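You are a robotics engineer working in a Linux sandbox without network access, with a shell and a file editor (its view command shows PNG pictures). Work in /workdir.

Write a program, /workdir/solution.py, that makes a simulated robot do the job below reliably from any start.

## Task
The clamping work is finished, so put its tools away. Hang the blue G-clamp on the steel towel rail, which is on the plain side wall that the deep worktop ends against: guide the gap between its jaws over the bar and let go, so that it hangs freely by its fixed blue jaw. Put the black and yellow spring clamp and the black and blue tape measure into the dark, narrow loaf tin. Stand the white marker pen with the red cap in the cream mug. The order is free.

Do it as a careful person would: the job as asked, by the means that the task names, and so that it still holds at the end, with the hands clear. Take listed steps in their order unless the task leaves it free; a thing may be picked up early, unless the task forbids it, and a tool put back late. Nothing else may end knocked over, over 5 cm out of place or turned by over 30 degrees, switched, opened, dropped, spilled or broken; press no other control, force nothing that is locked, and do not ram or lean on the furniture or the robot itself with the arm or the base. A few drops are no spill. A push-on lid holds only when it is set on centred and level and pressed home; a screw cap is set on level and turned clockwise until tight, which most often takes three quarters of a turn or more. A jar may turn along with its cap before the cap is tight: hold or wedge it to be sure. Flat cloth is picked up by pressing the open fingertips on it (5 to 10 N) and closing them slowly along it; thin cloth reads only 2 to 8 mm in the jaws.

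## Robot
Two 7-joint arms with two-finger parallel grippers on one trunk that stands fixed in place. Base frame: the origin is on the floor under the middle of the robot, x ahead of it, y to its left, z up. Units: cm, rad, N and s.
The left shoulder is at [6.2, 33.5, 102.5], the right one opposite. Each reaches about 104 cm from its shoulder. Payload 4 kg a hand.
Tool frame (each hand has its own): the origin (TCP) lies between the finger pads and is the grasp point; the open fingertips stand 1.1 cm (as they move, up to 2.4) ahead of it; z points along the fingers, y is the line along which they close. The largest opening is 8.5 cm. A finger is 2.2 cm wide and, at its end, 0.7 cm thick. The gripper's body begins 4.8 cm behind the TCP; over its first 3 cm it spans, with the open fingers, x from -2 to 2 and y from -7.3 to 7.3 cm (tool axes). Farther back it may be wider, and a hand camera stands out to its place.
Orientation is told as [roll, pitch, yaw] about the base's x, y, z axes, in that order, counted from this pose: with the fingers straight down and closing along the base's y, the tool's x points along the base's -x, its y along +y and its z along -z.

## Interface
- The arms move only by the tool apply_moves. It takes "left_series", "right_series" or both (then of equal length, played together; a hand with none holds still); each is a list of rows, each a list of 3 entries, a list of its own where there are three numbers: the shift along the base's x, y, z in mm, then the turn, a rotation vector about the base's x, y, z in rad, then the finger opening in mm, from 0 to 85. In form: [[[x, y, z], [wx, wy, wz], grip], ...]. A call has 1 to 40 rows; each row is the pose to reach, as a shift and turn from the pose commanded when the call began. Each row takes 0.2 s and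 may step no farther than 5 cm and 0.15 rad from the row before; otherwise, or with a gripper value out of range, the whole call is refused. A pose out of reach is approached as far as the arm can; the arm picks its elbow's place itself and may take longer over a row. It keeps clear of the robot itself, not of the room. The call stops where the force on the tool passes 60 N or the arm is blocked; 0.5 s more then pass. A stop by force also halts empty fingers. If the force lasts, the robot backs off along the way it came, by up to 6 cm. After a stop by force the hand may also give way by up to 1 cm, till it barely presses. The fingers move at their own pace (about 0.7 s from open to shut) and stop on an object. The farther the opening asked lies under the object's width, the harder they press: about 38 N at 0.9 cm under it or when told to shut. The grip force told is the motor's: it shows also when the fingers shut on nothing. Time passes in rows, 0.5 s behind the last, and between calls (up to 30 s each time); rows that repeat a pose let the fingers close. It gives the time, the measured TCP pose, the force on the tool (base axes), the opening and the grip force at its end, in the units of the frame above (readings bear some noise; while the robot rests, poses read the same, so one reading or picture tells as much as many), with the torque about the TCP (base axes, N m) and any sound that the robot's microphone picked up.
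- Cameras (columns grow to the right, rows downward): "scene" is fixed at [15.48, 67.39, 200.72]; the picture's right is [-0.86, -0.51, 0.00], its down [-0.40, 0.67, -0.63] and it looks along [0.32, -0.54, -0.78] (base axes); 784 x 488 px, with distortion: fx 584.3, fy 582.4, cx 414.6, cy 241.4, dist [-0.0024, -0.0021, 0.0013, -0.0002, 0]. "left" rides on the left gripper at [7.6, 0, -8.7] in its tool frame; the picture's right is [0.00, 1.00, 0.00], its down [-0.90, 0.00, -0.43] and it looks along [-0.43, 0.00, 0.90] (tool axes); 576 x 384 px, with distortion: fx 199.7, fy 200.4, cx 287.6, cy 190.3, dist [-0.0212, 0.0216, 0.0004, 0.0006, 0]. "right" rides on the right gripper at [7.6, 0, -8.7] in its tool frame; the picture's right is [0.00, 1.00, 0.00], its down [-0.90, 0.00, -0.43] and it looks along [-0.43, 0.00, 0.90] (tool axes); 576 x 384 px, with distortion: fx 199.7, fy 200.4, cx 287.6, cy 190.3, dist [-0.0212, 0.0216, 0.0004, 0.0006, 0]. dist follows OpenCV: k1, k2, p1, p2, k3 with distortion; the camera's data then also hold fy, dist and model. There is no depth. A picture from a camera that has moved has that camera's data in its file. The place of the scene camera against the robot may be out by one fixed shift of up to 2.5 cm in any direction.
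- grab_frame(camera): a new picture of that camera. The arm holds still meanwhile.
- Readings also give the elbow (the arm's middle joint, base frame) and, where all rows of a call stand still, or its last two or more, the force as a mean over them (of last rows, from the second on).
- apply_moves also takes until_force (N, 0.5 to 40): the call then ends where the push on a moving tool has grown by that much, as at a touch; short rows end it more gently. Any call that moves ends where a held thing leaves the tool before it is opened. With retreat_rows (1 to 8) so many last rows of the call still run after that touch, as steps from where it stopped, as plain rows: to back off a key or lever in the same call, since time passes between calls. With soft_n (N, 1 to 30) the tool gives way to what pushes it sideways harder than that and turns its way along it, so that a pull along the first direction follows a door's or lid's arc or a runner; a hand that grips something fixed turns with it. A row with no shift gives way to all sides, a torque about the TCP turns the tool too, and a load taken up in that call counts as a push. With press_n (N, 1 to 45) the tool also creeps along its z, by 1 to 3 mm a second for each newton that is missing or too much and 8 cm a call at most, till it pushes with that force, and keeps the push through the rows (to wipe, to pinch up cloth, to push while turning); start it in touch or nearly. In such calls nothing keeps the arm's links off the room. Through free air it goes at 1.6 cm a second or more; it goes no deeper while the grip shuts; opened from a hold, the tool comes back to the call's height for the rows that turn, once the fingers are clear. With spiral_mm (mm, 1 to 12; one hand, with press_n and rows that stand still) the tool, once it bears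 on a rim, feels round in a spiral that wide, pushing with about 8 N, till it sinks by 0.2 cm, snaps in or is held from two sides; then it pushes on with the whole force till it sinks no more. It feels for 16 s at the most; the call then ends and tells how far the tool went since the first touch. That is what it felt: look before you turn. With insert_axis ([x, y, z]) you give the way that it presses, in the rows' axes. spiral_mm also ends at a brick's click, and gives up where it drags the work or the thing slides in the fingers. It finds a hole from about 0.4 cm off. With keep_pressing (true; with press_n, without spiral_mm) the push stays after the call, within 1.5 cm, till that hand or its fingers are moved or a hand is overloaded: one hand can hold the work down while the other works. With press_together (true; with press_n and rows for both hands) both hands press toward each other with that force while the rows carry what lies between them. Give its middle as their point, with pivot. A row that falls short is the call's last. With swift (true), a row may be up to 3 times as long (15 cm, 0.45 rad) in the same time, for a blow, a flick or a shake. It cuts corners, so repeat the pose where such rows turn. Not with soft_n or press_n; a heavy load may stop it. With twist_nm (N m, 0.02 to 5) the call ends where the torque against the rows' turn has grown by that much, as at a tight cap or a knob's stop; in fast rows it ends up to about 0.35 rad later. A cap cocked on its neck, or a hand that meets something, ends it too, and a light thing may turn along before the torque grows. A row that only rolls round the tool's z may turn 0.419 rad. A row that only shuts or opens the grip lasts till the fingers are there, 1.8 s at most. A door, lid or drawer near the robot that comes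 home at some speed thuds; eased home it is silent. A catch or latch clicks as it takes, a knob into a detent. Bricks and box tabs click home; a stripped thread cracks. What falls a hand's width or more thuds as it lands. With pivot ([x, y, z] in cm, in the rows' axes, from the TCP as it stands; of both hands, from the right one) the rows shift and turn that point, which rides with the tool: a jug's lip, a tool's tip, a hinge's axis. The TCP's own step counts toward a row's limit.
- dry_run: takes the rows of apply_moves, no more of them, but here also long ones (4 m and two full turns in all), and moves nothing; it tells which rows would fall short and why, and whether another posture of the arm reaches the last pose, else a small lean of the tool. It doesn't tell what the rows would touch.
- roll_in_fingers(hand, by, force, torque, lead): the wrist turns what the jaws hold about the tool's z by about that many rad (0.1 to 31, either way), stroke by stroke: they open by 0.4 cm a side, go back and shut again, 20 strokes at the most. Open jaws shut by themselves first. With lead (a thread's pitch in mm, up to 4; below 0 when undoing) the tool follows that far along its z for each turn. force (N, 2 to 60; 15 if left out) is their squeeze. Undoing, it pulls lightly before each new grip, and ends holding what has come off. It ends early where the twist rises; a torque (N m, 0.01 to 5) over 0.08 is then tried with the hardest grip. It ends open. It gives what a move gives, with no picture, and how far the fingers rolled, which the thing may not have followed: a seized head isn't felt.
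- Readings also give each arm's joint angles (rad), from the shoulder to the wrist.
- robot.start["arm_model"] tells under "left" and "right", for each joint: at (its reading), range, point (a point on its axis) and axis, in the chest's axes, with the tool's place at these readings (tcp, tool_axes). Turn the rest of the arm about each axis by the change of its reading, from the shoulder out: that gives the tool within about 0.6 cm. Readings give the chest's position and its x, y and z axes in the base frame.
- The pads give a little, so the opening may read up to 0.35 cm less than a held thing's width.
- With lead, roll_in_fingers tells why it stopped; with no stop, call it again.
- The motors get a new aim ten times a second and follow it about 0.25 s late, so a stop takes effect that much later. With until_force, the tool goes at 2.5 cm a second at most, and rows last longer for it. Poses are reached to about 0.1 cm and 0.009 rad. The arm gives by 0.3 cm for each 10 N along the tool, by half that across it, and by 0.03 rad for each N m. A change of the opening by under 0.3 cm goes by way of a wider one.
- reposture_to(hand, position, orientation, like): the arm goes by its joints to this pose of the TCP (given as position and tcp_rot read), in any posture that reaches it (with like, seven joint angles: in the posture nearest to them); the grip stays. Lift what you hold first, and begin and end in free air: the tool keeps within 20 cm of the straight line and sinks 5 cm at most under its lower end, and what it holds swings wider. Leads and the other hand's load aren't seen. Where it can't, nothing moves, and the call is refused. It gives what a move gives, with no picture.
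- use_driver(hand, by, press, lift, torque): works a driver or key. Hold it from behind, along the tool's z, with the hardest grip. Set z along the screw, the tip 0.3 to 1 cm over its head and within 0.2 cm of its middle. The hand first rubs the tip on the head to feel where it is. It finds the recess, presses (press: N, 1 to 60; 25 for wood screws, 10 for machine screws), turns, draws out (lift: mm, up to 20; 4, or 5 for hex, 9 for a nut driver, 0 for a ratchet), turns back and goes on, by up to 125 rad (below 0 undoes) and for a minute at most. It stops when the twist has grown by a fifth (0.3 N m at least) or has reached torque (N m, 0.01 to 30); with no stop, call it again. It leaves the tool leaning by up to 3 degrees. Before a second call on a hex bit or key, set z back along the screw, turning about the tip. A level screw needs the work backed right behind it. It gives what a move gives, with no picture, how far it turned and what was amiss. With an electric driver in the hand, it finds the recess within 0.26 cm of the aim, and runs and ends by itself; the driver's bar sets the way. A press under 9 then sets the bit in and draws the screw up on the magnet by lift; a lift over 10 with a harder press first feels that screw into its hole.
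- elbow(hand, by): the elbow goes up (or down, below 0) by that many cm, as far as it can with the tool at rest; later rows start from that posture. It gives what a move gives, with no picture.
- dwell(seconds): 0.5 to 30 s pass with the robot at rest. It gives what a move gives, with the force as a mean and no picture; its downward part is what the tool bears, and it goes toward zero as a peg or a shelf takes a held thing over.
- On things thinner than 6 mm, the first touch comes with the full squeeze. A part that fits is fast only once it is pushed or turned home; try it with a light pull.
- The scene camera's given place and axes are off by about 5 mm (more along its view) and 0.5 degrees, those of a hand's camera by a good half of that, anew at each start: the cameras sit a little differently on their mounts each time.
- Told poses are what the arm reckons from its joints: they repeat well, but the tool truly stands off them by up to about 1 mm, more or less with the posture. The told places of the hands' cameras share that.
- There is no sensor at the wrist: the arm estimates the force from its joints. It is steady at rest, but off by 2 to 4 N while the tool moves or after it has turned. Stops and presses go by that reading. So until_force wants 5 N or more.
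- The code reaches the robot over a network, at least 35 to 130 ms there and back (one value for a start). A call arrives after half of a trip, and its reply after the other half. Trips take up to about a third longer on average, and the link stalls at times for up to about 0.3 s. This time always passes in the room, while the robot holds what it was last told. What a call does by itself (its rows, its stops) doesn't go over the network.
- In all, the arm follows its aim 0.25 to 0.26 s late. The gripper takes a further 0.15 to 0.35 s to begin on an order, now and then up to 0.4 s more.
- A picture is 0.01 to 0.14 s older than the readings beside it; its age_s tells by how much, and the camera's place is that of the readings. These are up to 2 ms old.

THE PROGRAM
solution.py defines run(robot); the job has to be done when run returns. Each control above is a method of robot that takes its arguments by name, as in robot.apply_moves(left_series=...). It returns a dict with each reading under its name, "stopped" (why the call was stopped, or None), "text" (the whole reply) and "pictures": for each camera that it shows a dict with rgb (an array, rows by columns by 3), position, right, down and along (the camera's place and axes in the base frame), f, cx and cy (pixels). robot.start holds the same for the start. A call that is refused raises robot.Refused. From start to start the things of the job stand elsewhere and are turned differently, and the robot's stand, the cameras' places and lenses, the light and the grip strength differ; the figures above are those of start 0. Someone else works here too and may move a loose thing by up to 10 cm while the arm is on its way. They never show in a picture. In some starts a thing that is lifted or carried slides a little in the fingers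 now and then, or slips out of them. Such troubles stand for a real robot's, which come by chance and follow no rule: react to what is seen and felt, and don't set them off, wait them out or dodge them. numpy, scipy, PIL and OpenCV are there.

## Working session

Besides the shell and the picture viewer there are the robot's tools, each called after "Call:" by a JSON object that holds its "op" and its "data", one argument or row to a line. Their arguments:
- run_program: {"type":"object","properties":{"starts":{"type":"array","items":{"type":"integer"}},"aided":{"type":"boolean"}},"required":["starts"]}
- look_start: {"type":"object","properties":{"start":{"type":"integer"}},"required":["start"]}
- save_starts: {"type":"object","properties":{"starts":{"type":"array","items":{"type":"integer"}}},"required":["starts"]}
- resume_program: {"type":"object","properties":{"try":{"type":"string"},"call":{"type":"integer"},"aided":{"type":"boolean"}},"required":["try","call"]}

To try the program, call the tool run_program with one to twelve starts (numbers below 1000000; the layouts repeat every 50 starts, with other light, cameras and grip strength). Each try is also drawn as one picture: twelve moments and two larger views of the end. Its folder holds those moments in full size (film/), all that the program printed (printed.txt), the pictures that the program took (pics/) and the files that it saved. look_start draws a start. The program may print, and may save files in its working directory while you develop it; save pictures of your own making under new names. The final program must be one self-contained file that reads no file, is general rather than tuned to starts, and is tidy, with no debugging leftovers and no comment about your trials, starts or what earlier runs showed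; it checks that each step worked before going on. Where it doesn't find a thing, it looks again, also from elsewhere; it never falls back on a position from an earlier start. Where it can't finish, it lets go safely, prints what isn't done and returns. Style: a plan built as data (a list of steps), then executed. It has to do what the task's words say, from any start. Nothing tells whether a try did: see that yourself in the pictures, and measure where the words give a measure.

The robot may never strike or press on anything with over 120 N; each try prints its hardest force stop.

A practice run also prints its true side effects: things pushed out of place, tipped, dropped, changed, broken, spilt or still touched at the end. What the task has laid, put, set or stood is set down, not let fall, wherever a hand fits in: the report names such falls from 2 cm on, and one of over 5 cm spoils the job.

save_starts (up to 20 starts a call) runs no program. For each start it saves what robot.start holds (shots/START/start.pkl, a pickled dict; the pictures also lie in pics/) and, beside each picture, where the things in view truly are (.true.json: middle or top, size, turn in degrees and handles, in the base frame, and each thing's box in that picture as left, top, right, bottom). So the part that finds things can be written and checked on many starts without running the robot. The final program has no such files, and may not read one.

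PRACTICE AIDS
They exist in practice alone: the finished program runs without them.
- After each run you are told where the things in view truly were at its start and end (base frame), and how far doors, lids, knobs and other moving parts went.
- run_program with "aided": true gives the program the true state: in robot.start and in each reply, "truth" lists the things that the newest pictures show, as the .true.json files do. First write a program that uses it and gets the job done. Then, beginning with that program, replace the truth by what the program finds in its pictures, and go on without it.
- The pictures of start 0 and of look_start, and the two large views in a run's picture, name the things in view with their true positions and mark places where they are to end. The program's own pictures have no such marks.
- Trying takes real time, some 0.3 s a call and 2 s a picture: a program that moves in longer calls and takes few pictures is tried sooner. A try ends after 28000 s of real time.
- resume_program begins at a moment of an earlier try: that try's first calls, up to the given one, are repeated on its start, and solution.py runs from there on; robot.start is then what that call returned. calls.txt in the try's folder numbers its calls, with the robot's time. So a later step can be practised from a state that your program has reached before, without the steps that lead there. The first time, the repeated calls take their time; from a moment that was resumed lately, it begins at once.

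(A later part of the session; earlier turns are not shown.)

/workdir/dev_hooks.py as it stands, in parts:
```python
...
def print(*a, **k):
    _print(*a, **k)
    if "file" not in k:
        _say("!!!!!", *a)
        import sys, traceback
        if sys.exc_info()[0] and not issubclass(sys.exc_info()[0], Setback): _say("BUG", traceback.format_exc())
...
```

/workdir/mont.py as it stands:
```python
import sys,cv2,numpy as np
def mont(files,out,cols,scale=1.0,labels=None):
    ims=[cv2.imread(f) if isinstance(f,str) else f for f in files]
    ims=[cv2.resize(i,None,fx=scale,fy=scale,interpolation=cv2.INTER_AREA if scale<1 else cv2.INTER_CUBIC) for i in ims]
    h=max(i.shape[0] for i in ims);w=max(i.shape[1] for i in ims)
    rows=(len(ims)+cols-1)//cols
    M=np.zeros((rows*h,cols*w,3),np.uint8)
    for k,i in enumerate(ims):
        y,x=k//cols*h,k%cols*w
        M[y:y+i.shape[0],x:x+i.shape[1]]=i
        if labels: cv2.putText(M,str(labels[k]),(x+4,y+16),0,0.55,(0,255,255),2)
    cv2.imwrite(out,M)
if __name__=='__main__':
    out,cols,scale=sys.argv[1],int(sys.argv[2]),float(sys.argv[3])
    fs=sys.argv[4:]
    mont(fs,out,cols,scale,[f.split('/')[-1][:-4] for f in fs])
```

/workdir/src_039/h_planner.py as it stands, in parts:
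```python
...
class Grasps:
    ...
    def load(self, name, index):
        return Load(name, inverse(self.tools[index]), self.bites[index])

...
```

```bash
cd /workdir && sed -n 341,700p src/h_planner.py
```

```text
        """What it costs to bring the thing home in each grasp, or in the most promising ones."""
        groups = np.tile(np.arange(len(grasps.costs)), len(goals.costs))
        options = self._place_options(hand, name, goals, grasps)
        totals = self._rate(hand, options, self.scene.solids(name), groups * each)[0]
        return totals.reshape(-1, len(grasps.costs)).min(axis=0, initial=np.inf)

    def _passing_costs(self, name, grasps, onward):
        """What it costs to pass the thing from each grasp to each site grasp of the other hand, and go on."""
        gaps = hand_gaps(grasps, self.site_grasps[name])
        costs = HANDOVER_COST + 0.3 * grasps.frailty(SHAPES[name])[:, None] + 0.5 * np.maximum(3 - gaps, 0) + onward
        return np.where(gaps > 0.8, costs, np.inf)

    def _onward_costs(self, hand, name, home):
        """What it costs a hand to bring the thing home from each site grasp: by itself, and with one more handover."""
        if (name, home) not in self.onward:
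            grasps, goals = self.site_grasps[name], self.scene.goals(name, home)
            direct = {each: self._direct_costs(each, name, goals, grasps) for each in HANDS}
            passed = {each: grasps.costs + self._passing_costs(name, grasps, direct[other(each)]).min(axis=1)
                      for each in HANDS}
            self.onward[name, home] = {each: (direct[each], passed[each]) for each in HANDS}
        return self.onward[name, home][hand]

    def _homeward(self, hand, name, home, holds, passing, each=True):
        """What it costs to bring a thing home from each hold, by passing it to the other hand or else straight."""
        if passing:
            onward = np.minimum(*self._onward_costs(other(hand), name, home))
            return holds.costs + self._passing_costs(name, holds, onward).min(axis=1)
        return self._direct_costs(hand, name, self.scene.goals(name, home), holds, each)

    def pick(self, name, home):
        """The best stroke to pick a thing up for its way home, if there is one, and the load that it gives."""
        rated, found = [], []
        self.onward.clear()
        for hand in HANDS:
            liftings, holds = self._liftings(name)
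            options = self._pick_options(hand, name, liftings, holds)
            holds.costs, postures = self._rate(hand, options, self.scene.solids(name), np.arange(len(holds.costs)))
            good = np.argsort(holds.costs)[:min(120, np.isfinite(holds.costs).sum())]
            rated.append((hand, options, holds, postures, good))
        for passing in (False, True):
            for hand, options, holds, postures, good in [each for each in rated if len(each[-1])]:
                totals = np.full(len(holds.costs), np.inf)
                totals[good] = self._homeward(hand, name, home, holds[good], passing, each=False)
                stroke = next(self._strokes(hand, options, totals, postures), None)
                if stroke:
                    found.append((stroke, holds.load(name, stroke.index)))
            if any(stroke.cost < 2 * HANDOVER_COST for stroke, _ in found):
                break
        return min(found, key=lambda each: each[0].cost, default=(None, None))

    def _drag_options(self, hand, name, count=40000):
        """Strokes in which the shut fingers reach behind a part of a thing and draw it nearer along the worktop."""
        pose, shape, arm, fingers = self.scene.poses[name], SHAPES[name], self.rig.arms[hand], finger_balls(0.0)
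        balance = carry(pose, np.array([shape.balance]))[0]
        ranges = np.array([(-1.4, 1.4), (6, 18), (-7, 7), (-2, 2), (-0.6, 0.6), (0, 1.1), (0, 4)])
        veer, length, behind, aside, heading, lean, quarter = self.random.uniform(*ranges.T, (count, len(ranges))).T
        line = shift(balance) @ turn(Z, np.arctan2(*(balance - arm.shoulder)[1::-1]) + veer)
        tools = line @ shift(np.c_[behind, aside, 0 * aside]) @ turn(Z, heading - veer) @ turn(Y, -lean) @ FINGERS_DOWN
        tools = tools @ turn(Z, np.floor(quarter) * np.pi / 2) @ shift(-fingertip(0.0) * Z)
        tools[:, 2, 3] += WORKTOP + 0.3 - (carry(tools, fingers[:, :3])[..., 2] - fingers[:, 3]).min(axis=1)
        motions, costs = self.scene.sliding(name, -length[:, None] * line[:, :3, 0], np.zeros(count))
        ends = self._remoteness(motions[:, -1] @ pose)
        costs += 0.25 * np.maximum(ends - EASY_REACH, 0) + 0.5 * abs(aside) + 0.2 * np.maximum(behind, 0) + lean ** 2
        fair = np.isfinite(self._if_reached(hand, tools[:, None], costs)) & (ends < self._remoteness(pose) - 4)
        tools, pulls, costs, direction = tools[fair], motions[fair, -1], costs[fair], -line[fair, :3, 0]
        room = np.array([clearance(shift(each * direction) @ tools, fingers, shape.solids(pose), 1.0)
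                         for each in range(4)])
        costs = np.where((room[0] > 0.3) & (room.min(axis=0) < -0.4), costs + 4 * (1 - room[0]) ** 2, np.inf)
        drawn = shift((room < 0).argmax(axis=0)[:, None] * direction) @ pulls @ tools
        keys = np.stack([self.above(hand, tools), shift(4 * Z) @ tools, tools, drawn, self.above(hand, drawn)], axis=1)
        return Options(costs, np.full(len(costs), -PLAY), 0.0, lambda batch: keys[batch])

    def _remoteness(self, poses):
        """How far each pose is from the nearer shoulder."""
        return np.min([np.linalg.norm((poses[..., :3, 3] - arm.shoulder)[..., :2], axis=-1)
                       for arm in self.rig.arms.values()], axis=0)

    def _prospects(self, name, home, motions):
        """What it would cost to pick a thing up and bring it home if it were first moved by each motion."""
        (liftings, holds), costs = self._liftings(name), np.full(len(motions), np.inf)
        liftings, holds = (each[np.argsort(holds.costs)[:120]] for each in (liftings, holds))
        for hand in HANDS:
            totals = np.minimum(*(self._homeward(hand, name, home, holds, passing) for passing in (False, True)))
            motion, hold = combinations(np.arange(len(motions)), np.argsort(totals)[:30])
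            moved = motions[motion, None] @ liftings[hold]
            options = self._pick_options(hand, name, moved, replace(holds, costs=totals)[hold])
            np.minimum.at(costs, motion, self._rate(hand, options, self.scene.solids(name), motion)[0])
        return costs

    def _shunts(self, name, home, limit):
        """Strokes that pinch a thing and slide it to, or toward, where it can be picked for less than the limit."""
        pose, shape = self.scene.poses[name], SHAPES[name]
        along, depth, yaw = combinations(np.arange(-42, 43, 6), [-2, 1], np.radians(np.arange(-180, 181, 15)))
        depth = depth + self.scene.lane - (inverse(self.scene.bench) @ pose)[0, 3]
        motions, costs = self.scene.sliding(name, np.c_[depth, along] @ self.scene.bench[:3, :2].T, yaw)
        costs += 0.02 * abs(along) + 0.1 * abs(yaw)
        motions, costs, places = (each[np.isfinite(costs)] for each in (motions, costs, np.c_[along, depth, 23 * yaw]))
        gains, near = np.minimum(self._prospects(name, home, motions[:, -1]) - limit, 1), cdist(places, places) < 7
        tools, holds = self._pinches(name)
        holds.costs += 0.3 * holds.strain(shape, pose)
        pinching = {hand: self._if_reached(hand, motions[:, -1:, None] @ tools[:, None], holds.costs) for hand in HANDS}
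        onward = 3 * np.maximum(gains, near @ gains / near.sum(axis=1).max(initial=1))
        either = np.hstack(list(pinching.values())) / 2
        step = np.where(np.linalg.norm(places, axis=1) > 11, 4, np.inf)
        for _ in range(2):
            by_hold = (either + onward[:, None]).min(axis=0, initial=np.inf)
            onward = np.minimum(onward, step + (either + by_hold).min(axis=1))
        for hand in HANDS:
            totals = self._if_reached(hand, tools[:, None], pinching[hand] + (costs + onward)[:, None])
            motion, hold = np.unravel_index(np.argsort(totals, axis=None)[:6000], totals.shape)
            raised = shift(0.4 * Z) @ tools[hold]
            way = [tools[hold], raised, *np.moveaxis(motions[motion] @ raised[:, None], 1, 0)]
            keys = np.stack(self._way_in(hand, way[0]) + way + [self.above(hand, way[-1])], axis=1)
            options = Options(totals[motion, hold], holds.widths[hold], 0.0, keys.__getitem__)
            yield from (stroke for stroke in self._first(hand, name, options) if stroke.cost < 0)

    def _first(self, hand, name, options):
        """A list with the best of the options, if any of them is possible."""
        return list(islice(self._strokes(hand, options, *self._rate(hand, options, self.scene.solids(name))), 1))

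    def approach(self, name, home, moves):
        """The stroke that picks a thing up, with its load; or one that first moves it to where a grasp is better.

        moves is how often it has been moved already.
        """
        stroke, load = self.pick(name, home)
        limit = (stroke.cost if stroke else np.inf) - MOVE_COST * moves
        if self.scene.bench is not None and limit > SHUNT_COST:
            better = list(self._shunts(name, home, min(limit, 18)))
            if not better and limit > DRAG_COST and self._remoteness(self.scene.poses[name]) > EASY_REACH:
                better = [drag for hand in HANDS for drag in self._first(hand, name, self._drag_options(hand, name))]
            if better:
                return min(better, key=lambda each: each.cost), None
        if not stroke:
            raise DeadEnd(f"no grasp of the {name} leads to the {home}")
        return stroke, load

    def still_clear(self, stroke, name):
        """Whether a stroke still keeps the hand off everything but the named thing."""
        way = np.concatenate([between(a, b, 1.0, 0.1) for a, b in zip(stroke.keys, stroke.keys[1:])])
        balls = np.vstack([finger_balls(stroke.opening), HAND_BODY])
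        return clearance(way, balls, self.scene.solids(name) + self.scene.fittings()).min() > 0

    def _present_grasp(self, hand):
        load = self.rig.loads[hand]
        return Grasps(*(np.array([each]) for each in (inverse(load.pose), self.rig.opening(hand), load.bite, 0.0)))

    def place(self, hand, home, begun=None):
        """The best stroke that brings the hand's load home, if there is one; a begun one is not given up lightly."""
        name = self.rig.loads[hand].name
        options = self._place_options(hand, name, self.scene.goals(name, home), self._present_grasp(hand))
        if begun:
            options.costs[begun.index] -= 0.7
        return self._best(hand, options, self.scene.solids(name), self._present_room(hand))

    def handover(self, giver, home, limit, last):
        """Strokes of giver and taker, and the taker's load, if that costs under the limit.

        Unless this is the last handover, it may be a step toward another.
        """
        name, taker = self.rig.loads[giver].name, other(giver)
        grasps, goals, found = self.site_grasps[name], self.scene.goals(name, home), []
        direct, indirect = self._onward_costs(taker, name, home)
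        indirect = indirect + (np.inf if last else 0)
        costs = self._passing_costs(name, self._present_grasp(giver), np.minimum(direct, indirect))[0]
        for index in np.argsort(costs)[:min(14, (costs < limit).sum())]:
            options = self._place_options(taker, name, goals, grasps[[index]])
            placing = next(self._strokes(taker, options, *self._rate(taker, options, self.scene.solids(name))), None)
            if placing or np.isfinite(indirect[index]):
                strokes = self._meeting(giver, grasps[[index]], placing if direct[index] < indirect[index] else None)
                if strokes:
                    found.append((costs[index] + strokes[0].cost, *strokes, grasps.load(name, index)))
            if len(found) == 6:
                break
        return min(found, key=lambda each: each[0])[1:] if found else None

    def _meeting_poses(self, present, final, count=12000):
        """Random poses for a thing between the arms: any way up, as it is held now, or as it is to end."""
        spread = self.random.uniform(0, 1, (count, 1)) * self.random.normal(size=(2, count, 3))
        poses = spin(1.5 * spread[0]) @ present
        poses[::2] = turn(Z, self.random.uniform(0, 2 * np.pi, count // 2)) @ spin(0.6 * spread[0, ::2]) @ final
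        poses[:, :3, 3] = self.random.uniform([36, -30, 108], [82, 30, 130], (count, 3))
        poses[1::6, :3, 3] = present[:3, 3] + 12 * spread[1, 1::6]
        return poses

    def _meeting(self, giver, taking, placing):
        """Strokes in which the giver offers its load and the taker grasps it, well placed for the next stroke."""
        name, taker, present = self.rig.loads[giver].name, other(giver), self.rig.held(giver)
        grasps = {giver: self._present_grasp(giver), taker: taking}
        origins = {giver: self.rig.joints(giver), taker: placing.posture if placing else None}
        poses = self._meeting_poses(present, placing.keys[3] @ inverse(taking.tools[0]) if placing else present)
        room, keys, postures = self.scene.room() + self.scene.no_fly(), {}, {}
        distance, angle = apart(present, poses)
        carriage = 0.02 * distance + 0.5 * angle + self.scene.exposure(poses, caution=10)
        totals = grasps[giver].frailty(SHAPES[name]) * carriage
        totals += 1.5 * self.scene.exposure(poses)
        for hand, backs in ((giver, [[0], [-8]]), (taker, [[-8], [0]])):
            arm, keys[hand] = self.rig.arms[hand], poses[:, None] @ grasps[hand].tools @ shift(backs * Z)
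            wrists = arm.wrists(keys[hand])
            crossing = np.maximum(15 - wrists[:, 0, 1] * np.sign(arm.shoulder[1]), 0)
            totals += 2 * self._risk(name, grasps[hand], poses) + 0.05 * crossing
            totals[(arm.slack(wrists).min(axis=1) < 4) | (wrists[:, 0, 2] < WORKTOP + 16)] = np.inf
        totals[clearance(poses, SHAPES[name].balls, room) < 4] = np.inf
        chosen = np.argsort(totals)[:400]
        for hand, origin in origins.items():
            costs, postures[hand] = self._postures(hand, keys[hand][chosen], SHAPES[name].weight, room, origin)
            if origin is not None:
                tools = self.rig.arms[hand].chain(np.linspace(origin, postures[hand], 9))[2]
                costs += 0.4 * self._hazard(name, grasps[hand], tools).mean(axis=0)
            totals[chosen] += costs
        for i in np.argsort(totals[chosen])[:min(30, np.isfinite(totals[chosen]).sum())]:
            strokes = []
            for hand, grasp in grasps.items():
                solids = room + [Cluster(self.rig.arms[other(hand)].balls(postures[other(hand)][i]) + [0, 0, 0, 4])]
                series = keys[hand][chosen[i]]
                posture = self._traced(hand, series, postures[hand][i], solids)
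                if posture is not None and clearance(series, hand_balls(grasp.openings[0]), solids).min() > 2:
                    strokes.append(Stroke(hand, series, posture, grasp.widths[0], totals[chosen[i]]))
            if len(strokes) == 2:
                return strokes
        return None

    def sweep(self, stroke):
        """Balls around all that an arm passes through in a stroke."""
        arm, q, balls = self.rig.arms[stroke.hand], stroke.posture, []
        for key in stroke.keys:
            q = arm.follow(q, key, rounds=8)[0]
            balls += [arm.balls(q), carry_balls(key, hand_balls(stroke.opening))]
        return np.vstack(balls)

    def viewpoint(self, hand, points, distance, direction, leeway=np.pi, beside=None, count=5000):
        """A pose from which the hand's camera sees the points, from about the given distance and direction.

        leeway is the largest angle off that direction; beside is a stroke that the other arm is about to make.
        """
        arm, middle, burden = self.rig.arms[hand], points.mean(axis=0), self.rig.burden(hand)
        wanted = unit(unit(direction) + self.random.normal(size=(count, 3)) * self.random.uniform(0, 0.7, (count, 1)))
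        reach = self.random.uniform(0.9, 1.3, count) + self.random.exponential(0.15, count)
        cameras = facing(middle + wanted * distance * reach[:, None], -wanted, self.random.normal(size=(count, 3)))
        cameras = cameras @ spin(self.random.uniform([-0.55, -0.4, 0], [0.05, 0.4, 0], (count, 3)))
        tools = cameras @ inverse(CAMERA_IN_TOOL)
        rival = self.sweep(beside) if beside else self.rig.cluster(other(hand)).balls
        rays = unit(carry(inverse(cameras), points))
        seen = (abs(rays[..., 0]) < 1.25 * rays[..., 2]) & (abs(rays[..., 1]) < 0.85 * rays[..., 2])
        seen &= ~hidden(CAMERA_IN_TOOL[None, :3, 3], carry(inverse(tools), points), burden)
        seen &= ~hidden(cameras[:, :3, 3], points[None], rival[::2])
        askew = np.arccos(np.clip(wanted @ unit(direction), -1, 1))
        costs = 4 * (1 - seen.mean(axis=1)) + 1.5 * askew + 1.5 * reach + 0.3 * self._present_hazard(hand, tools)
        solids = self.scene.solids() + self.scene.no_fly()
        room = self._present_room(hand) + [Cluster(rival + [0, 0, 0, 7]), self._bay(other(hand))]
        costs[(seen.mean(axis=1) < 0.5) | (askew > leeway) | (arm.slack(arm.wrists(tools)) < 3)] = np.inf
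        fair = np.flatnonzero(np.isfinite(costs))
        costs[fair[clearance(tools[fair], burden, room + solids) < 3]] = np.inf
        openings = np.full(count, self.rig.opening(hand))
        options = Options(costs, openings, self.rig.weight(hand), lambda batch: tools[batch, None])
        return self._best(hand, options, solids, room)

    def _hazard(self, name, grasp, tools):
        """How far each tool pose puts a held thing at risk; that counts most where it would fall badly."""
        shape, poses = SHAPES[name], tools @ inverse(grasp.tools[0])
        overtaxed = np.maximum(grasp.strain(shape, poses) - 0.35, 0)
        falling = 10 * (overtaxed + grasp.pull(shape, poses)) + 0.6 * grasp.frailty(shape)
        return overtaxed + 2 * overtaxed ** 2 + self.scene.exposure(poses) * falling

    def _present_hazard(self, hand, tools):
        load = self.rig.loads.get(hand)
        return self._hazard(load.name, self._present_grasp(hand), tools) if load else np.zeros(tools.shape[:-2])

    def route(self, hand, goal, rounds=4):
        """Postures from the present one to the goal, between which the joints can go straight, if there are any."""
        arm, start, burden = self.rig.arms[hand], self.rig.joints(hand), self.rig.burden(hand)
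        solids = self.scene.room() + self.scene.solids() + [self.rig.cluster(other(hand))]

        def room(q):
            places, _, poses = arm.chain(q)
            return np.min([gap(arm.links(places), arm.RADII, solids) - 1, arm.own_gap(places, poses, burden),
                           clearance(poses, burden, solids + self.scene.no_fly() + [self._mount(hand)])], axis=0)

        def hazard(q):
            places, axes, poses = arm.chain(q)
            return self._present_hazard(hand, poses) + 3 * arm.overload(places, axes, self.rig.weight(hand))

        ends = np.array([start, goal])
        tight = room(ends)[:, None] - 0.3

        def effort(a, b):
            """The length of a straight piece, weighted by its hazard; zero if it is blocked."""
            way = np.linspace(a, b, 3 + int(abs(b - a).sum() / 0.08))
            passable = (room(way) > np.minimum((tight + 8 * cdist(ends, way, "chebyshev")).min(axis=0), 3.0)).all()
            return passable * (np.linalg.norm(b - a) * (1 + hazard(way).mean()) + 0.3)

        if 0 < effort(start, goal) < np.linalg.norm(goal - start) + 0.5:
            self._remember(hand, ends)
            return ends
        path = None
        for _ in range(rounds):
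            nearby = self._postures_near(hand, ends if path is None else path)
            known, fresh = (each[(arm.margin(each) > 0.15) & (room(each) > 3.2)]
                            for each in (self.waypoints[hand], nearby))
            nodes = np.vstack([ends, known, fresh[np.argsort(hazard(fresh) // 3, kind="stable")[:150]]])
            hazards = sum(hazard(nodes + share * (nodes[:, None] - nodes)) for share in (0.1, 0.3, 0.5)) / 8
            found = cheapest_path(nodes, cdist(nodes, nodes) * (1 + hazards + hazards.T) + 0.3, effort, 2 + len(known))
            if found is not None:
                path = found
                self._remember(hand, path)
                if hazard(np.linspace(path[:-1], path[1:], 12)).max() < 3:
                    break
        return path

    def _remember(self, hand, path):
        """Keeps the postures of a free way for later searches."""
        older = self.waypoints[hand][cdist(self.waypoints[hand], path).min(axis=1) > 0.05]
        self.waypoints[hand] = np.vstack([path, older[:35]])

    def _postures_near(self, hand, way, count=900):
        """Random postures about a way: drawn toward the open air, to just above its start or to just before its end.

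        Half of them hold a load the same way up as at the end.
        """
        arm, legs = self.rig.arms[hand], self.random.integers(len(way) - 1, size=count)
        samples = way[legs] + (way[legs + 1] - way[legs]) * self.random.uniform(-0.4, 1.4, (count, 1)).clip(0, 1)
        samples += self.random.normal(size=samples.shape) * self.random.uniform(0, 0.9, (count, 1)) ** 2
        poses = arm.chain(samples)[2]
        open_air = self.random.normal(arm.shoulder * [1, 0.6, 1] + [35, 0, 35], 14, (count, 3))
        poses[:, :3, 3] += self.random.uniform(-0.3, 1, (count, 1)).clip(0) * (open_air - poses[:, :3, 3])
        first, last = arm.chain(way[[0, -1]])[2]
        if hand in self.rig.loads:
            up = poses[::2, :3, :3] @ last[2, :3]
            poses[::2] = about(poses[::2, :3, 3], unit(np.cross(up, Z)) * np.arccos(up[:, 2:].clip(-1, 1))) @ poses[::2]
        poses[::5, :3, 3] = self.random.normal(first[:3, 3] + 9 * Z, 4, (count // 5, 3))
        raised = shift(self.random.normal(8 * Z, 4, (count // 10, 3))) @ last
        poses[1::10] = raised @ shift(self.random.uniform(-20, 6, (count // 10, 1)).clip(max=0) * Z)
        samples[1::10] = way[-1]
        return arm.follow(samples, poses)[0]
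```

```bash
cd /workdir && cat src/i_eyes.py src/e_rail.py; ls runs/039_start40 runs/039_start40/pics | head -60
```

```text
# ------------------------------------------------------------ keeping watch

SEEK_ORDER = [G_CLAMP, MUG, SPRING_CLAMP, TAPE, TIN, MARKER]
SURE = 0.45
LIKELY, UNMISTAKABLE = 0.92, 1.22
CLEAR_LEAD = 0.35
NEAREST_LOOK = {TIN: 23.0}


class Eyes:
    """Brings the scene and the loads up to date from pictures."""

    def __init__(self, rig, scene):
        self.rig, self.scene = rig, scene
        self.rail_views = []

    def others(self, name):
        held = [(SHAPES[load.name], self.rig.held(hand)) for hand, load in self.rig.loads.items() if load.name != name]
        return self.scene.others(name) + held

    def expected(self, name, picture):
        """How well a picture bears out the pose in which a thing is thought to rest."""
        pose = self.scene.poses[name]
        return close_patch(picture, SHAPES[name], pose, self.others(name)).judge(pose)

    def spot(self, name, picture, lead=0.05):
        """The match for a resting thing where it is thought to be, unless one nearby is better by the lead."""
        shape, pose, others = SHAPES[name], self.scene.poses[name], self.others(name)
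        there, near = settle(shape, picture, pose, others), seek(shape, picture, [pose[:2, 3]], 13, others)
        if name in self.scene.taken_from and name not in self.scene.unproven:
            there, near = (prop_up(shape, picture, each, others) for each in (there, near))
        merely_cut_off = 0.3 < there.visible < near.visible - 0.15 and there.match > near.match
        return near if near.pose is not None and near.rank > there.rank + lead and not merely_cut_off else there

    def scan(self, picture, places):
        """Seeks the things that are missing around the places, and fits them again among their neighbours."""
        held = [load.name for load in self.rig.loads.values()]
        missing = [name for name in SEEK_ORDER if name not in self.scene.poses and name not in held]
        for name in missing * 2:
            if name in self.scene.poses:
                sighting = settle(SHAPES[name], picture, self.scene.poses[name], self.others(name))
            else:
                sighting = seek(SHAPES[name], picture, places, 16, self.others(name), allowed=self.scene.is_plausible)
            if sighting.merit > SURE:
                self.scene.find(name, sighting.pose)

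    def refresh(self, picture, reach=50, whole=0.85):
        """Fixes the loose things that a hand's camera sees whole and from above, and tells their names.

        whole is the share that has to show of a thing in doubt. A poorer view counts only where it shows that a
        thing has been moved.
        """
        fixed = []
        for name in [name for name in SEEK_ORDER if name in self.scene.poses and name not in self.scene.homes]:
            pose = self.scene.poses[name]
            line = picture.eye - carry(pose, SHAPES[name].centre[None])[0]
            if not NEAREST_LOOK.get(name, 0) < np.linalg.norm(line) < reach:
                continue
            sighting, needed = self.spot(name, picture), whole if name in self.scene.doubted else 0.96
            if sighting.merit < SURE:
                continue
            moved = (displacement(SHAPES[name], pose, sighting.pose) > 3
                     and sighting.refutes(self.expected(name, picture)))
            if sighting.visible > needed and unit(line)[2] > 0.74:
                self.scene.move(name, sighting.pose)
                if name not in self.scene.unproven or sighting.likeness > UNMISTAKABLE:
                    self.scene.prove(name)
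                fixed.append(name)
            elif moved:
                self.scene.move(name, sighting.pose)
                self.scene.doubted.add(name)
        return fixed

    def is_genuine(self, name, pictures):
        """Whether views from different sides agree on what rests at a place, as they would not for a look-alike."""
        shape, pose = SHAPES[name], self.scene.poses[name]
        sightings = [settle(shape, picture, pose, self.others(name)) for picture in pictures]
        sightings = [each if displacement(shape, pose, each.pose) < 3 else self.expected(name, picture)
                     for each, picture in zip(sightings, pictures)]
        return np.mean([each.likeness for each in sightings if each.visible > 0.5] or [0]) > LIKELY

    def confirm(self, name, pictures, tolerance):
        """Whether a resting thing is where it is thought to be; None if no picture shows that place well."""
        pose = self.scene.poses[name]
        views = [(self.expected(name, picture), picture) for picture in pictures
                 if np.linalg.norm(picture.eye - pose[:3, 3]) > NEAREST_LOOK.get(name, 0)]
        expected, picture = max(views, key=lambda view: view[0].visible, default=(Sighting(), None))
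        if expected.visible < 0.55:
            return None
        sighting = self.spot(name, picture, CLEAR_LEAD)
        offset = (sighting.pose - pose)[:3, 3]
        across = np.linalg.norm(np.cross(offset, unit(picture.eye - pose[:3, 3])))
        stays = max(across, np.linalg.norm(offset) / 2.5) < tolerance or sighting.rank < expected.rank + 0.1
        return bool(stays and sighting.match > 0.3)

    def fit_load(self, hand, pictures):
        """Finds how a held thing sits in the fingers.

        It can slide and turn between the pads; a heavy one can also twist them.
        """
        load, tool = self.rig.loads[hand], self.rig.tool(hand)
        shape, believed = SHAPES[load.name], self.rig.held(hand)
        pads = tool @ shift(0, 0, fingertip(self.rig.opening(hand)) - 0.8)
        turns, freedoms = turn(Y, np.radians([0, -15, 15, -35, 35, -60, 60, -90, 90])), [0, 2, 4]
        if shape.weight > 3:
            turns, freedoms = np.concatenate([turns, turn(X, np.radians([-20, 20, -45, 45, -80, 80]))]), [0, 2, 4, 3, 5]
        seeds = pads @ turns @ inverse(pads) @ believed
        patches = [close_patch(picture, shape, seeds[:3], self.others(load.name)) for picture in pictures]

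        def score(pose):
            slip, angle = apart(inverse(pads) @ pose @ inverse(believed) @ pads, np.eye(4))
            return sum(patch.fit(pose) for patch in patches) - shape.radius * (0.08 * slip ** 2 + 0.5 * angle ** 2)

        fits = np.array([polish(score, seed, pads, freedoms[:4]) for seed in seeds] + [believed])
        room = clearance(fits, shape.balls, [Cluster(carry_balls(tool, HAND_BODY))])
        pose = max(fits[room > min(room[-1], 0) - 1.5], key=score)
        pose = polish(score, pose, pads, freedoms, step=0.4)
        if score(pose) > score(believed) + 0.1 * shape.radius:
            load.pose = inverse(tool) @ pose

    def add_rail_view(self, picture, afresh):
        """Fits the rail to this and the earlier views, and tells whether this one bears it out."""
        views = self.rail_views + [RailView(picture)]
        results = [fit_rail(views, self.scene.rail)] if self.scene.rail is not None else []
        if afresh:
            joints = [self.rig.arms[hand].chain(self.rig.joints(hand))[0] for hand in HANDS]
            results.append(find_rail(views, np.vstack(joints + [pose[:3, 3] for pose in self.scene.poses.values()])))
        pose, supports = max(results, key=lambda result: sum(result[1]))
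        if supports[-1] > SURE:
            near = [view for view in views if np.linalg.norm(view.picture.eye - pose[:3, 3]) < 75]
            self.rail_views = near[-4:] if len(near) > 1 else views
            self.scene.rail = pose
            self.scene.outline_bench()
        return supports[-1] > SURE

    def at_home(self, name, home, picture):
        """Whether a picture shows the thing at home; if so, its pose there is noted."""
        self.refresh(picture)
        shape, others = SHAPES[name], self.others(name)
        if home == TIN:
            sighting = seek(shape, picture, [self.scene.poses[TIN][:2, 3]], 10, others, WORKTOP + TIN_FLOOR)
            tin = SHAPES[TIN].parts[0].box.at(self.scene.poses[TIN])
            inside = sighting.pose is not None and tin.distance(carry(sighting.pose, shape.middles)).max() < 1
        else:
            seeds = self.scene.settled_poses(name, home)
            patch = close_patch(picture, shape, seeds, others)
            seed = max(seeds, key=patch.fit)
            patch = close_patch(picture, shape, seed, others)
            sighting = patch.judge(polish(lambda pose: patch.fit(pose) - 0.2 * displacement(shape, seed, pose) ** 2,
                                          seed, seed, list(range(6)), step=0.4))
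            inside = displacement(shape, seed, sighting.pose) < 4
        if not (inside and sighting.merit > 0.25):
            return False
        self.scene.poses[name], self.scene.homes[name] = sighting.pose, home
        return True


# ------------------------------------------------------------ the towel rail
# Its frame lies in the middle of the bar: x along it, y away from the wall, z up.

RAIL = "towel rail"
RAIL_HALF, RAIL_DEPTH, RAIL_RADIUS = 20.0, 8.5, 0.75
RAIL_HEIGHTS = WORKTOP + np.arange(16, 24.1, 2.0)
RAIL_LINE = np.array([(x, 0, 0) for x in np.linspace(-19, 19, 13)]
                     + [(x, -y, 0) for x in (-RAIL_HALF, RAIL_HALF) for y in (1.5, 3, 4.5, 6, 7.5)])
RAIL_FLANKS = np.array([(x, y, z) for x in np.linspace(-13, 13, 5) for y, z in ((3, -3), (-3, 3))]
                       + [(x, y, 0) for x in (-27, 27) for y in (0, -3, -6)])


class RailView:
    """A picture's fine edges, to find a thin bar before a plain wall."""

    def __init__(self, picture):
        self.picture = picture
        smooth = cv2.GaussianBlur(picture.light, (0, 0), 0.8)
        slopes = [cv2.Sobel(smooth, cv2.CV_32F, dx, 1 - dx) / 8 for dx in (0, 1)]
        edges = np.hypot(*[slope - cv2.GaussianBlur(slope, (0, 0), 4) for slope in slopes])
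        self.free = cv2.erode((picture.cover > 900).astype(np.float32), np.ones((9, 9)))
        grain = np.percentile(edges[self.free > 0], 35)
        self.edges = np.tanh(np.maximum(edges - 1.5 * grain, 0) / 0.02).astype(np.float32)

    def blurred(self, width):
        return np.dstack([cv2.GaussianBlur(self.edges, (0, 0), width) * self.free, self.free])

    def support(self, layers, poses):
        """For each pose of the rail: edges along it less edges beside it."""
        line, flanks = (self.picture.sample(layers, carry(poses, points)) for points in (RAIL_LINE, RAIL_FLANKS))
        beside = flanks[..., 0].sum(axis=1) / (flanks[..., 1].sum(axis=1) + 0.1)
        return (np.sqrt(line[..., 0]) - np.sqrt(beside)[:, None] * line[..., 1]).mean(axis=1)

    def candidates(self):
        """Poses of the rail that would explain one of the picture's straight edges."""
        light = self.picture.light - cv2.GaussianBlur(self.picture.light, (0, 0), 8)
        segments = cv2.createLineSegmentDetector().detect(np.clip(128 + 500 * light, 0, 255).astype(np.uint8))[0]
        segments = np.zeros((0, 2, 2)) if segments is None else segments.reshape(-1, 2, 2)
        column, row = segments.mean(axis=1).astype(int).T
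        long_enough = np.linalg.norm(segments[:, 0] - segments[:, 1], axis=1) > 15
        segments = segments[(self.free[row, column] > 0) & long_enough]
        index, height, slide = combinations(np.arange(len(segments)), RAIL_HEIGHTS, np.arange(-16, 17, 1.6))
        rays, eye = self.picture.rays(segments)[index], self.picture.eye
        travel = (height[:, None] - eye[2]) / rays[..., 2]
        ends = eye + rays * travel[..., None]
        length, along = np.linalg.norm(ends[:, 1] - ends[:, 0], axis=1), unit(ends[:, 1] - ends[:, 0])
        middle = ends.mean(axis=1) + slide[:, None] * along
        along *= -np.sign((np.cross(Z, along) * middle).sum(axis=1, keepdims=True))
        fits = (travel.min(axis=1) > 15) & (length > 6) & (length / 2 + abs(slide) < RAIL_HALF + 3)
        return shift(middle[fits]) @ turn(Z, np.arctan2(along[fits, 1], along[fits, 0]))


def find_rail(views, free_points):
    """The rail's pose and its support in each view; its wall must leave the free points in the room."""
    poses = np.concatenate([view.candidates() for view in views])
    poses = poses[(np.linalg.norm(poses[:, :2, 3], axis=1) < 135)
                  & (carry(inverse(poses), free_points)[..., 1].min(axis=1) > 0)]
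    if not len(poses):
        return None, [0.0]
    rough = [view.blurred(3.0) for view in views]
    scores = np.concatenate([sum(view.support(layers, batch) for view, layers in zip(views, rough))
                             for batch in np.array_split(poses, len(poses) // 20000 + 1)])
    results = []
    for _ in range(4):
        pose = poses[scores.argmax()]
        scores[np.linalg.norm(poses[:, :3, 3] - pose[:3, 3], axis=1) < 6] = -9
        results.append(fit_rail(views, pose))
    return max(results, key=lambda result: sum(result[1]))


def fit_rail(views, pose):
    """The nearby pose that lies best amid the edges, and its support in each view."""
    layers = [view.blurred(4.0) for view in views]

    def score(pose):
        line = carry(pose[None], RAIL_LINE)
        edges = [view.picture.sample(each, line)[..., 0].mean() for view, each in zip(views, layers)]
        return sum(edges) - abs(pose[2, 3] - np.clip(pose[2, 3], RAIL_HEIGHTS[0], RAIL_HEIGHTS[-1]))

    pose = polish(score, pose, pose, [0, 1, 2, 5], step=1.2, lever=RAIL_HALF)
    return pose, [float(view.support(view.blurred(2.2), pose[None])[0]) for view in views]
runs/039_start40:
calls.txt
film
film.png
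pics
printed.txt
solution.py

runs/039_start40/pics:
000_left.json
000_left.png
000_right.json
000_right.png
000_scene.json
000_scene.png
001_scene.json
001_scene.png
012_scene.json
012_scene.png
014_right.json
014_right.png
017_right.json
017_right.png
022_right.json
022_right.png
025_right.json
025_right.png
029_right.json
029_right.png
033_left.json
033_left.png
037_left.json
037_left.png
042_left.json
042_left.png
050_left.json
050_left.png
054_left.json
054_left.png
060_left.json
060_left.png
068_left.json
068_left.png
069_right.json
069_right.png
074_left.json
074_left.png
075_right.json
075_right.png
081_left.json
081_left.png
089_left.json
089_left.png
092_left.json
092_left.png
098_left.json
098_left.png
105_left.json
105_left.png
106_right.json
```

Call:
{"op": "save_starts", "data": {
  "starts": [40,41,42,43,44,45,46,47,48,49]
}}

```text
shots/40: start.pkl, pics/000_scene.true.json, pics/000_right.true.json, pics/000_left.true.json
shots/41: start.pkl, pics/000_scene.true.json, pics/000_right.true.json, pics/000_left.true.json
shots/42: start.pkl, pics/000_scene.true.json, pics/000_right.true.json, pics/000_left.true.json
shots/43: start.pkl, pics/000_scene.true.json, pics/000_right.true.json, pics/000_left.true.json
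shots/44: start.pkl, pics/000_scene.true.json, pics/000_right.true.json, pics/000_left.true.json
shots/45: start.pkl, pics/000_scene.true.json, pics/000_right.true.json, pics/000_left.true.json
shots/46: start.pkl, pics/000_scene.true.json, pics/000_right.true.json, pics/000_left.true.json
shots/47: start.pkl, pics/000_scene.true.json, pics/000_right.true.json, pics/000_left.true.json
shots/48: start.pkl, pics/000_scene.true.json, pics/000_right.true.json, pics/000_left.true.json
shots/49: start.pkl, pics/000_scene.true.json, pics/000_right.true.json, pics/000_left.true.json
```

```bash
cd /workdir && cd runs/039_start40/pics && for f in 014_right 017_right 022_right 025_right 029_right 033_left 037_left 042_left; do python -c "
import json,sys
d=json.load(open('$f.json'))
print('$f',{k:d[k] for k in d if k in ('position','along','time_s')})"; done; cd /workdir; python mont.py view/a.png 3 0.9 runs/039_start40/pics/{001_scene,012_scene,014_right,017_right,022_right,025_right}.png; cat shots/40/pics/000_scene.true.json | head -80; ls runs/039_start40/film
```

```text
014_right {'position': [47.2, -27.48, 133.76], 'along': [0.4695, -0.6667, -0.5788]}
017_right {'position': [57.03, -24.51, 109.09], 'along': [0.6805, -0.7321, -0.0321]}
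022_right {'position': [47.12, -27.97, 133.73], 'along': [0.7026, -0.6187, -0.3515]}
025_right {'position': [52.87, -8.57, 113.99], 'along': [0.7926, -0.6096, -0.0104]}
029_right {'position': [53.2, -33.86, 136.63], 'along': [0.6406, -0.2152, -0.7371]}
033_left {'position': [49.54, 54.14, 125.83], 'along': [-0.2744, -0.1308, -0.9527]}
037_left {'position': [71.09, 23.57, 120.25], 'along': [-0.2816, -0.2334, -0.9307]}
042_left {'position': [10.94, 81.91, 126.04], 'along': [0.2621, -0.3067, -0.9149]}
{"time_s": 0.0, "things": [{"name": "spring clamp", "centre": [55.8, 32.5, 91.2], "size": [15.2, 4.3, 2.3], "yaw": -122.0, "tilt": 2, "foot_top_z": [89.9, 92.6], "handles": [[55.9, 36.8, 91.1]], "box": [325, 236, 374, 265]}, {"name": "loaf tin", "centre": [48.8, 55.9, 93.5], "size": [25.0, 13.0, 7.0], "yaw": -45.0, "tilt": 0, "foot_top_z": [90.0, 97.0], "box": [306, 260, 407, 357]}, {"name": "tape measure", "centre": [34.7, 51.8, 93.3], "size": [7.2, 3.2, 6.7], "yaw": 40.0, "tilt": 1, "foot_top_z": [90.0, 96.7], "box": [401, 287, 433, 321]}, {"name": "marker pen", "centre": [25.9, 58.8, 90.9], "size": [13.5, 2.0, 1.8], "yaw": 50.0, "tilt": 0, "foot_top_z": [90.0, 91.8], "box": [428, 317, 474, 355]}, {"name": "g clamp", "centre": [70.8, 24.4, 91.3], "size": [19.4, 9.9, 2.7], "yaw": -26.0, "tilt": 0, "foot_top_z": [90.0, 92.7], "handles": [[74.7, 26.7, 91.0]], "box": [279, 213, 344, 241]}, {"name": "towel rail", "top": [65.4, -37.1, 110.7], "size": [1.6, 34.0], "yaw": -45.0}, {"name": "flat bit", "centre": [63.6, 56.2, 90.3], "size": [0.7, 0.6, 2.4], "yaw": -5.0, "tilt": 92, "foot_top_z": [89.9, 90.6], "box": [293, 309, 300, 317]}, {"name": "13 amp fuse", "centre": [45.1, 71.7, 90.3], "size": [0.6, 0.6, 2.5], "yaw": 35.0, "tilt": 90, "foot_top_z": [89.9, 90.7], "box": [352, 371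, 359, 383]}]}00_0s.png
01_31s.png
02_50s.png
03_76s.png
04_111s.png
05_143s.png
06_179s.png
07_226s.png
08_260s.png
09_327s.png
10_387s.png
11_467s.png
```

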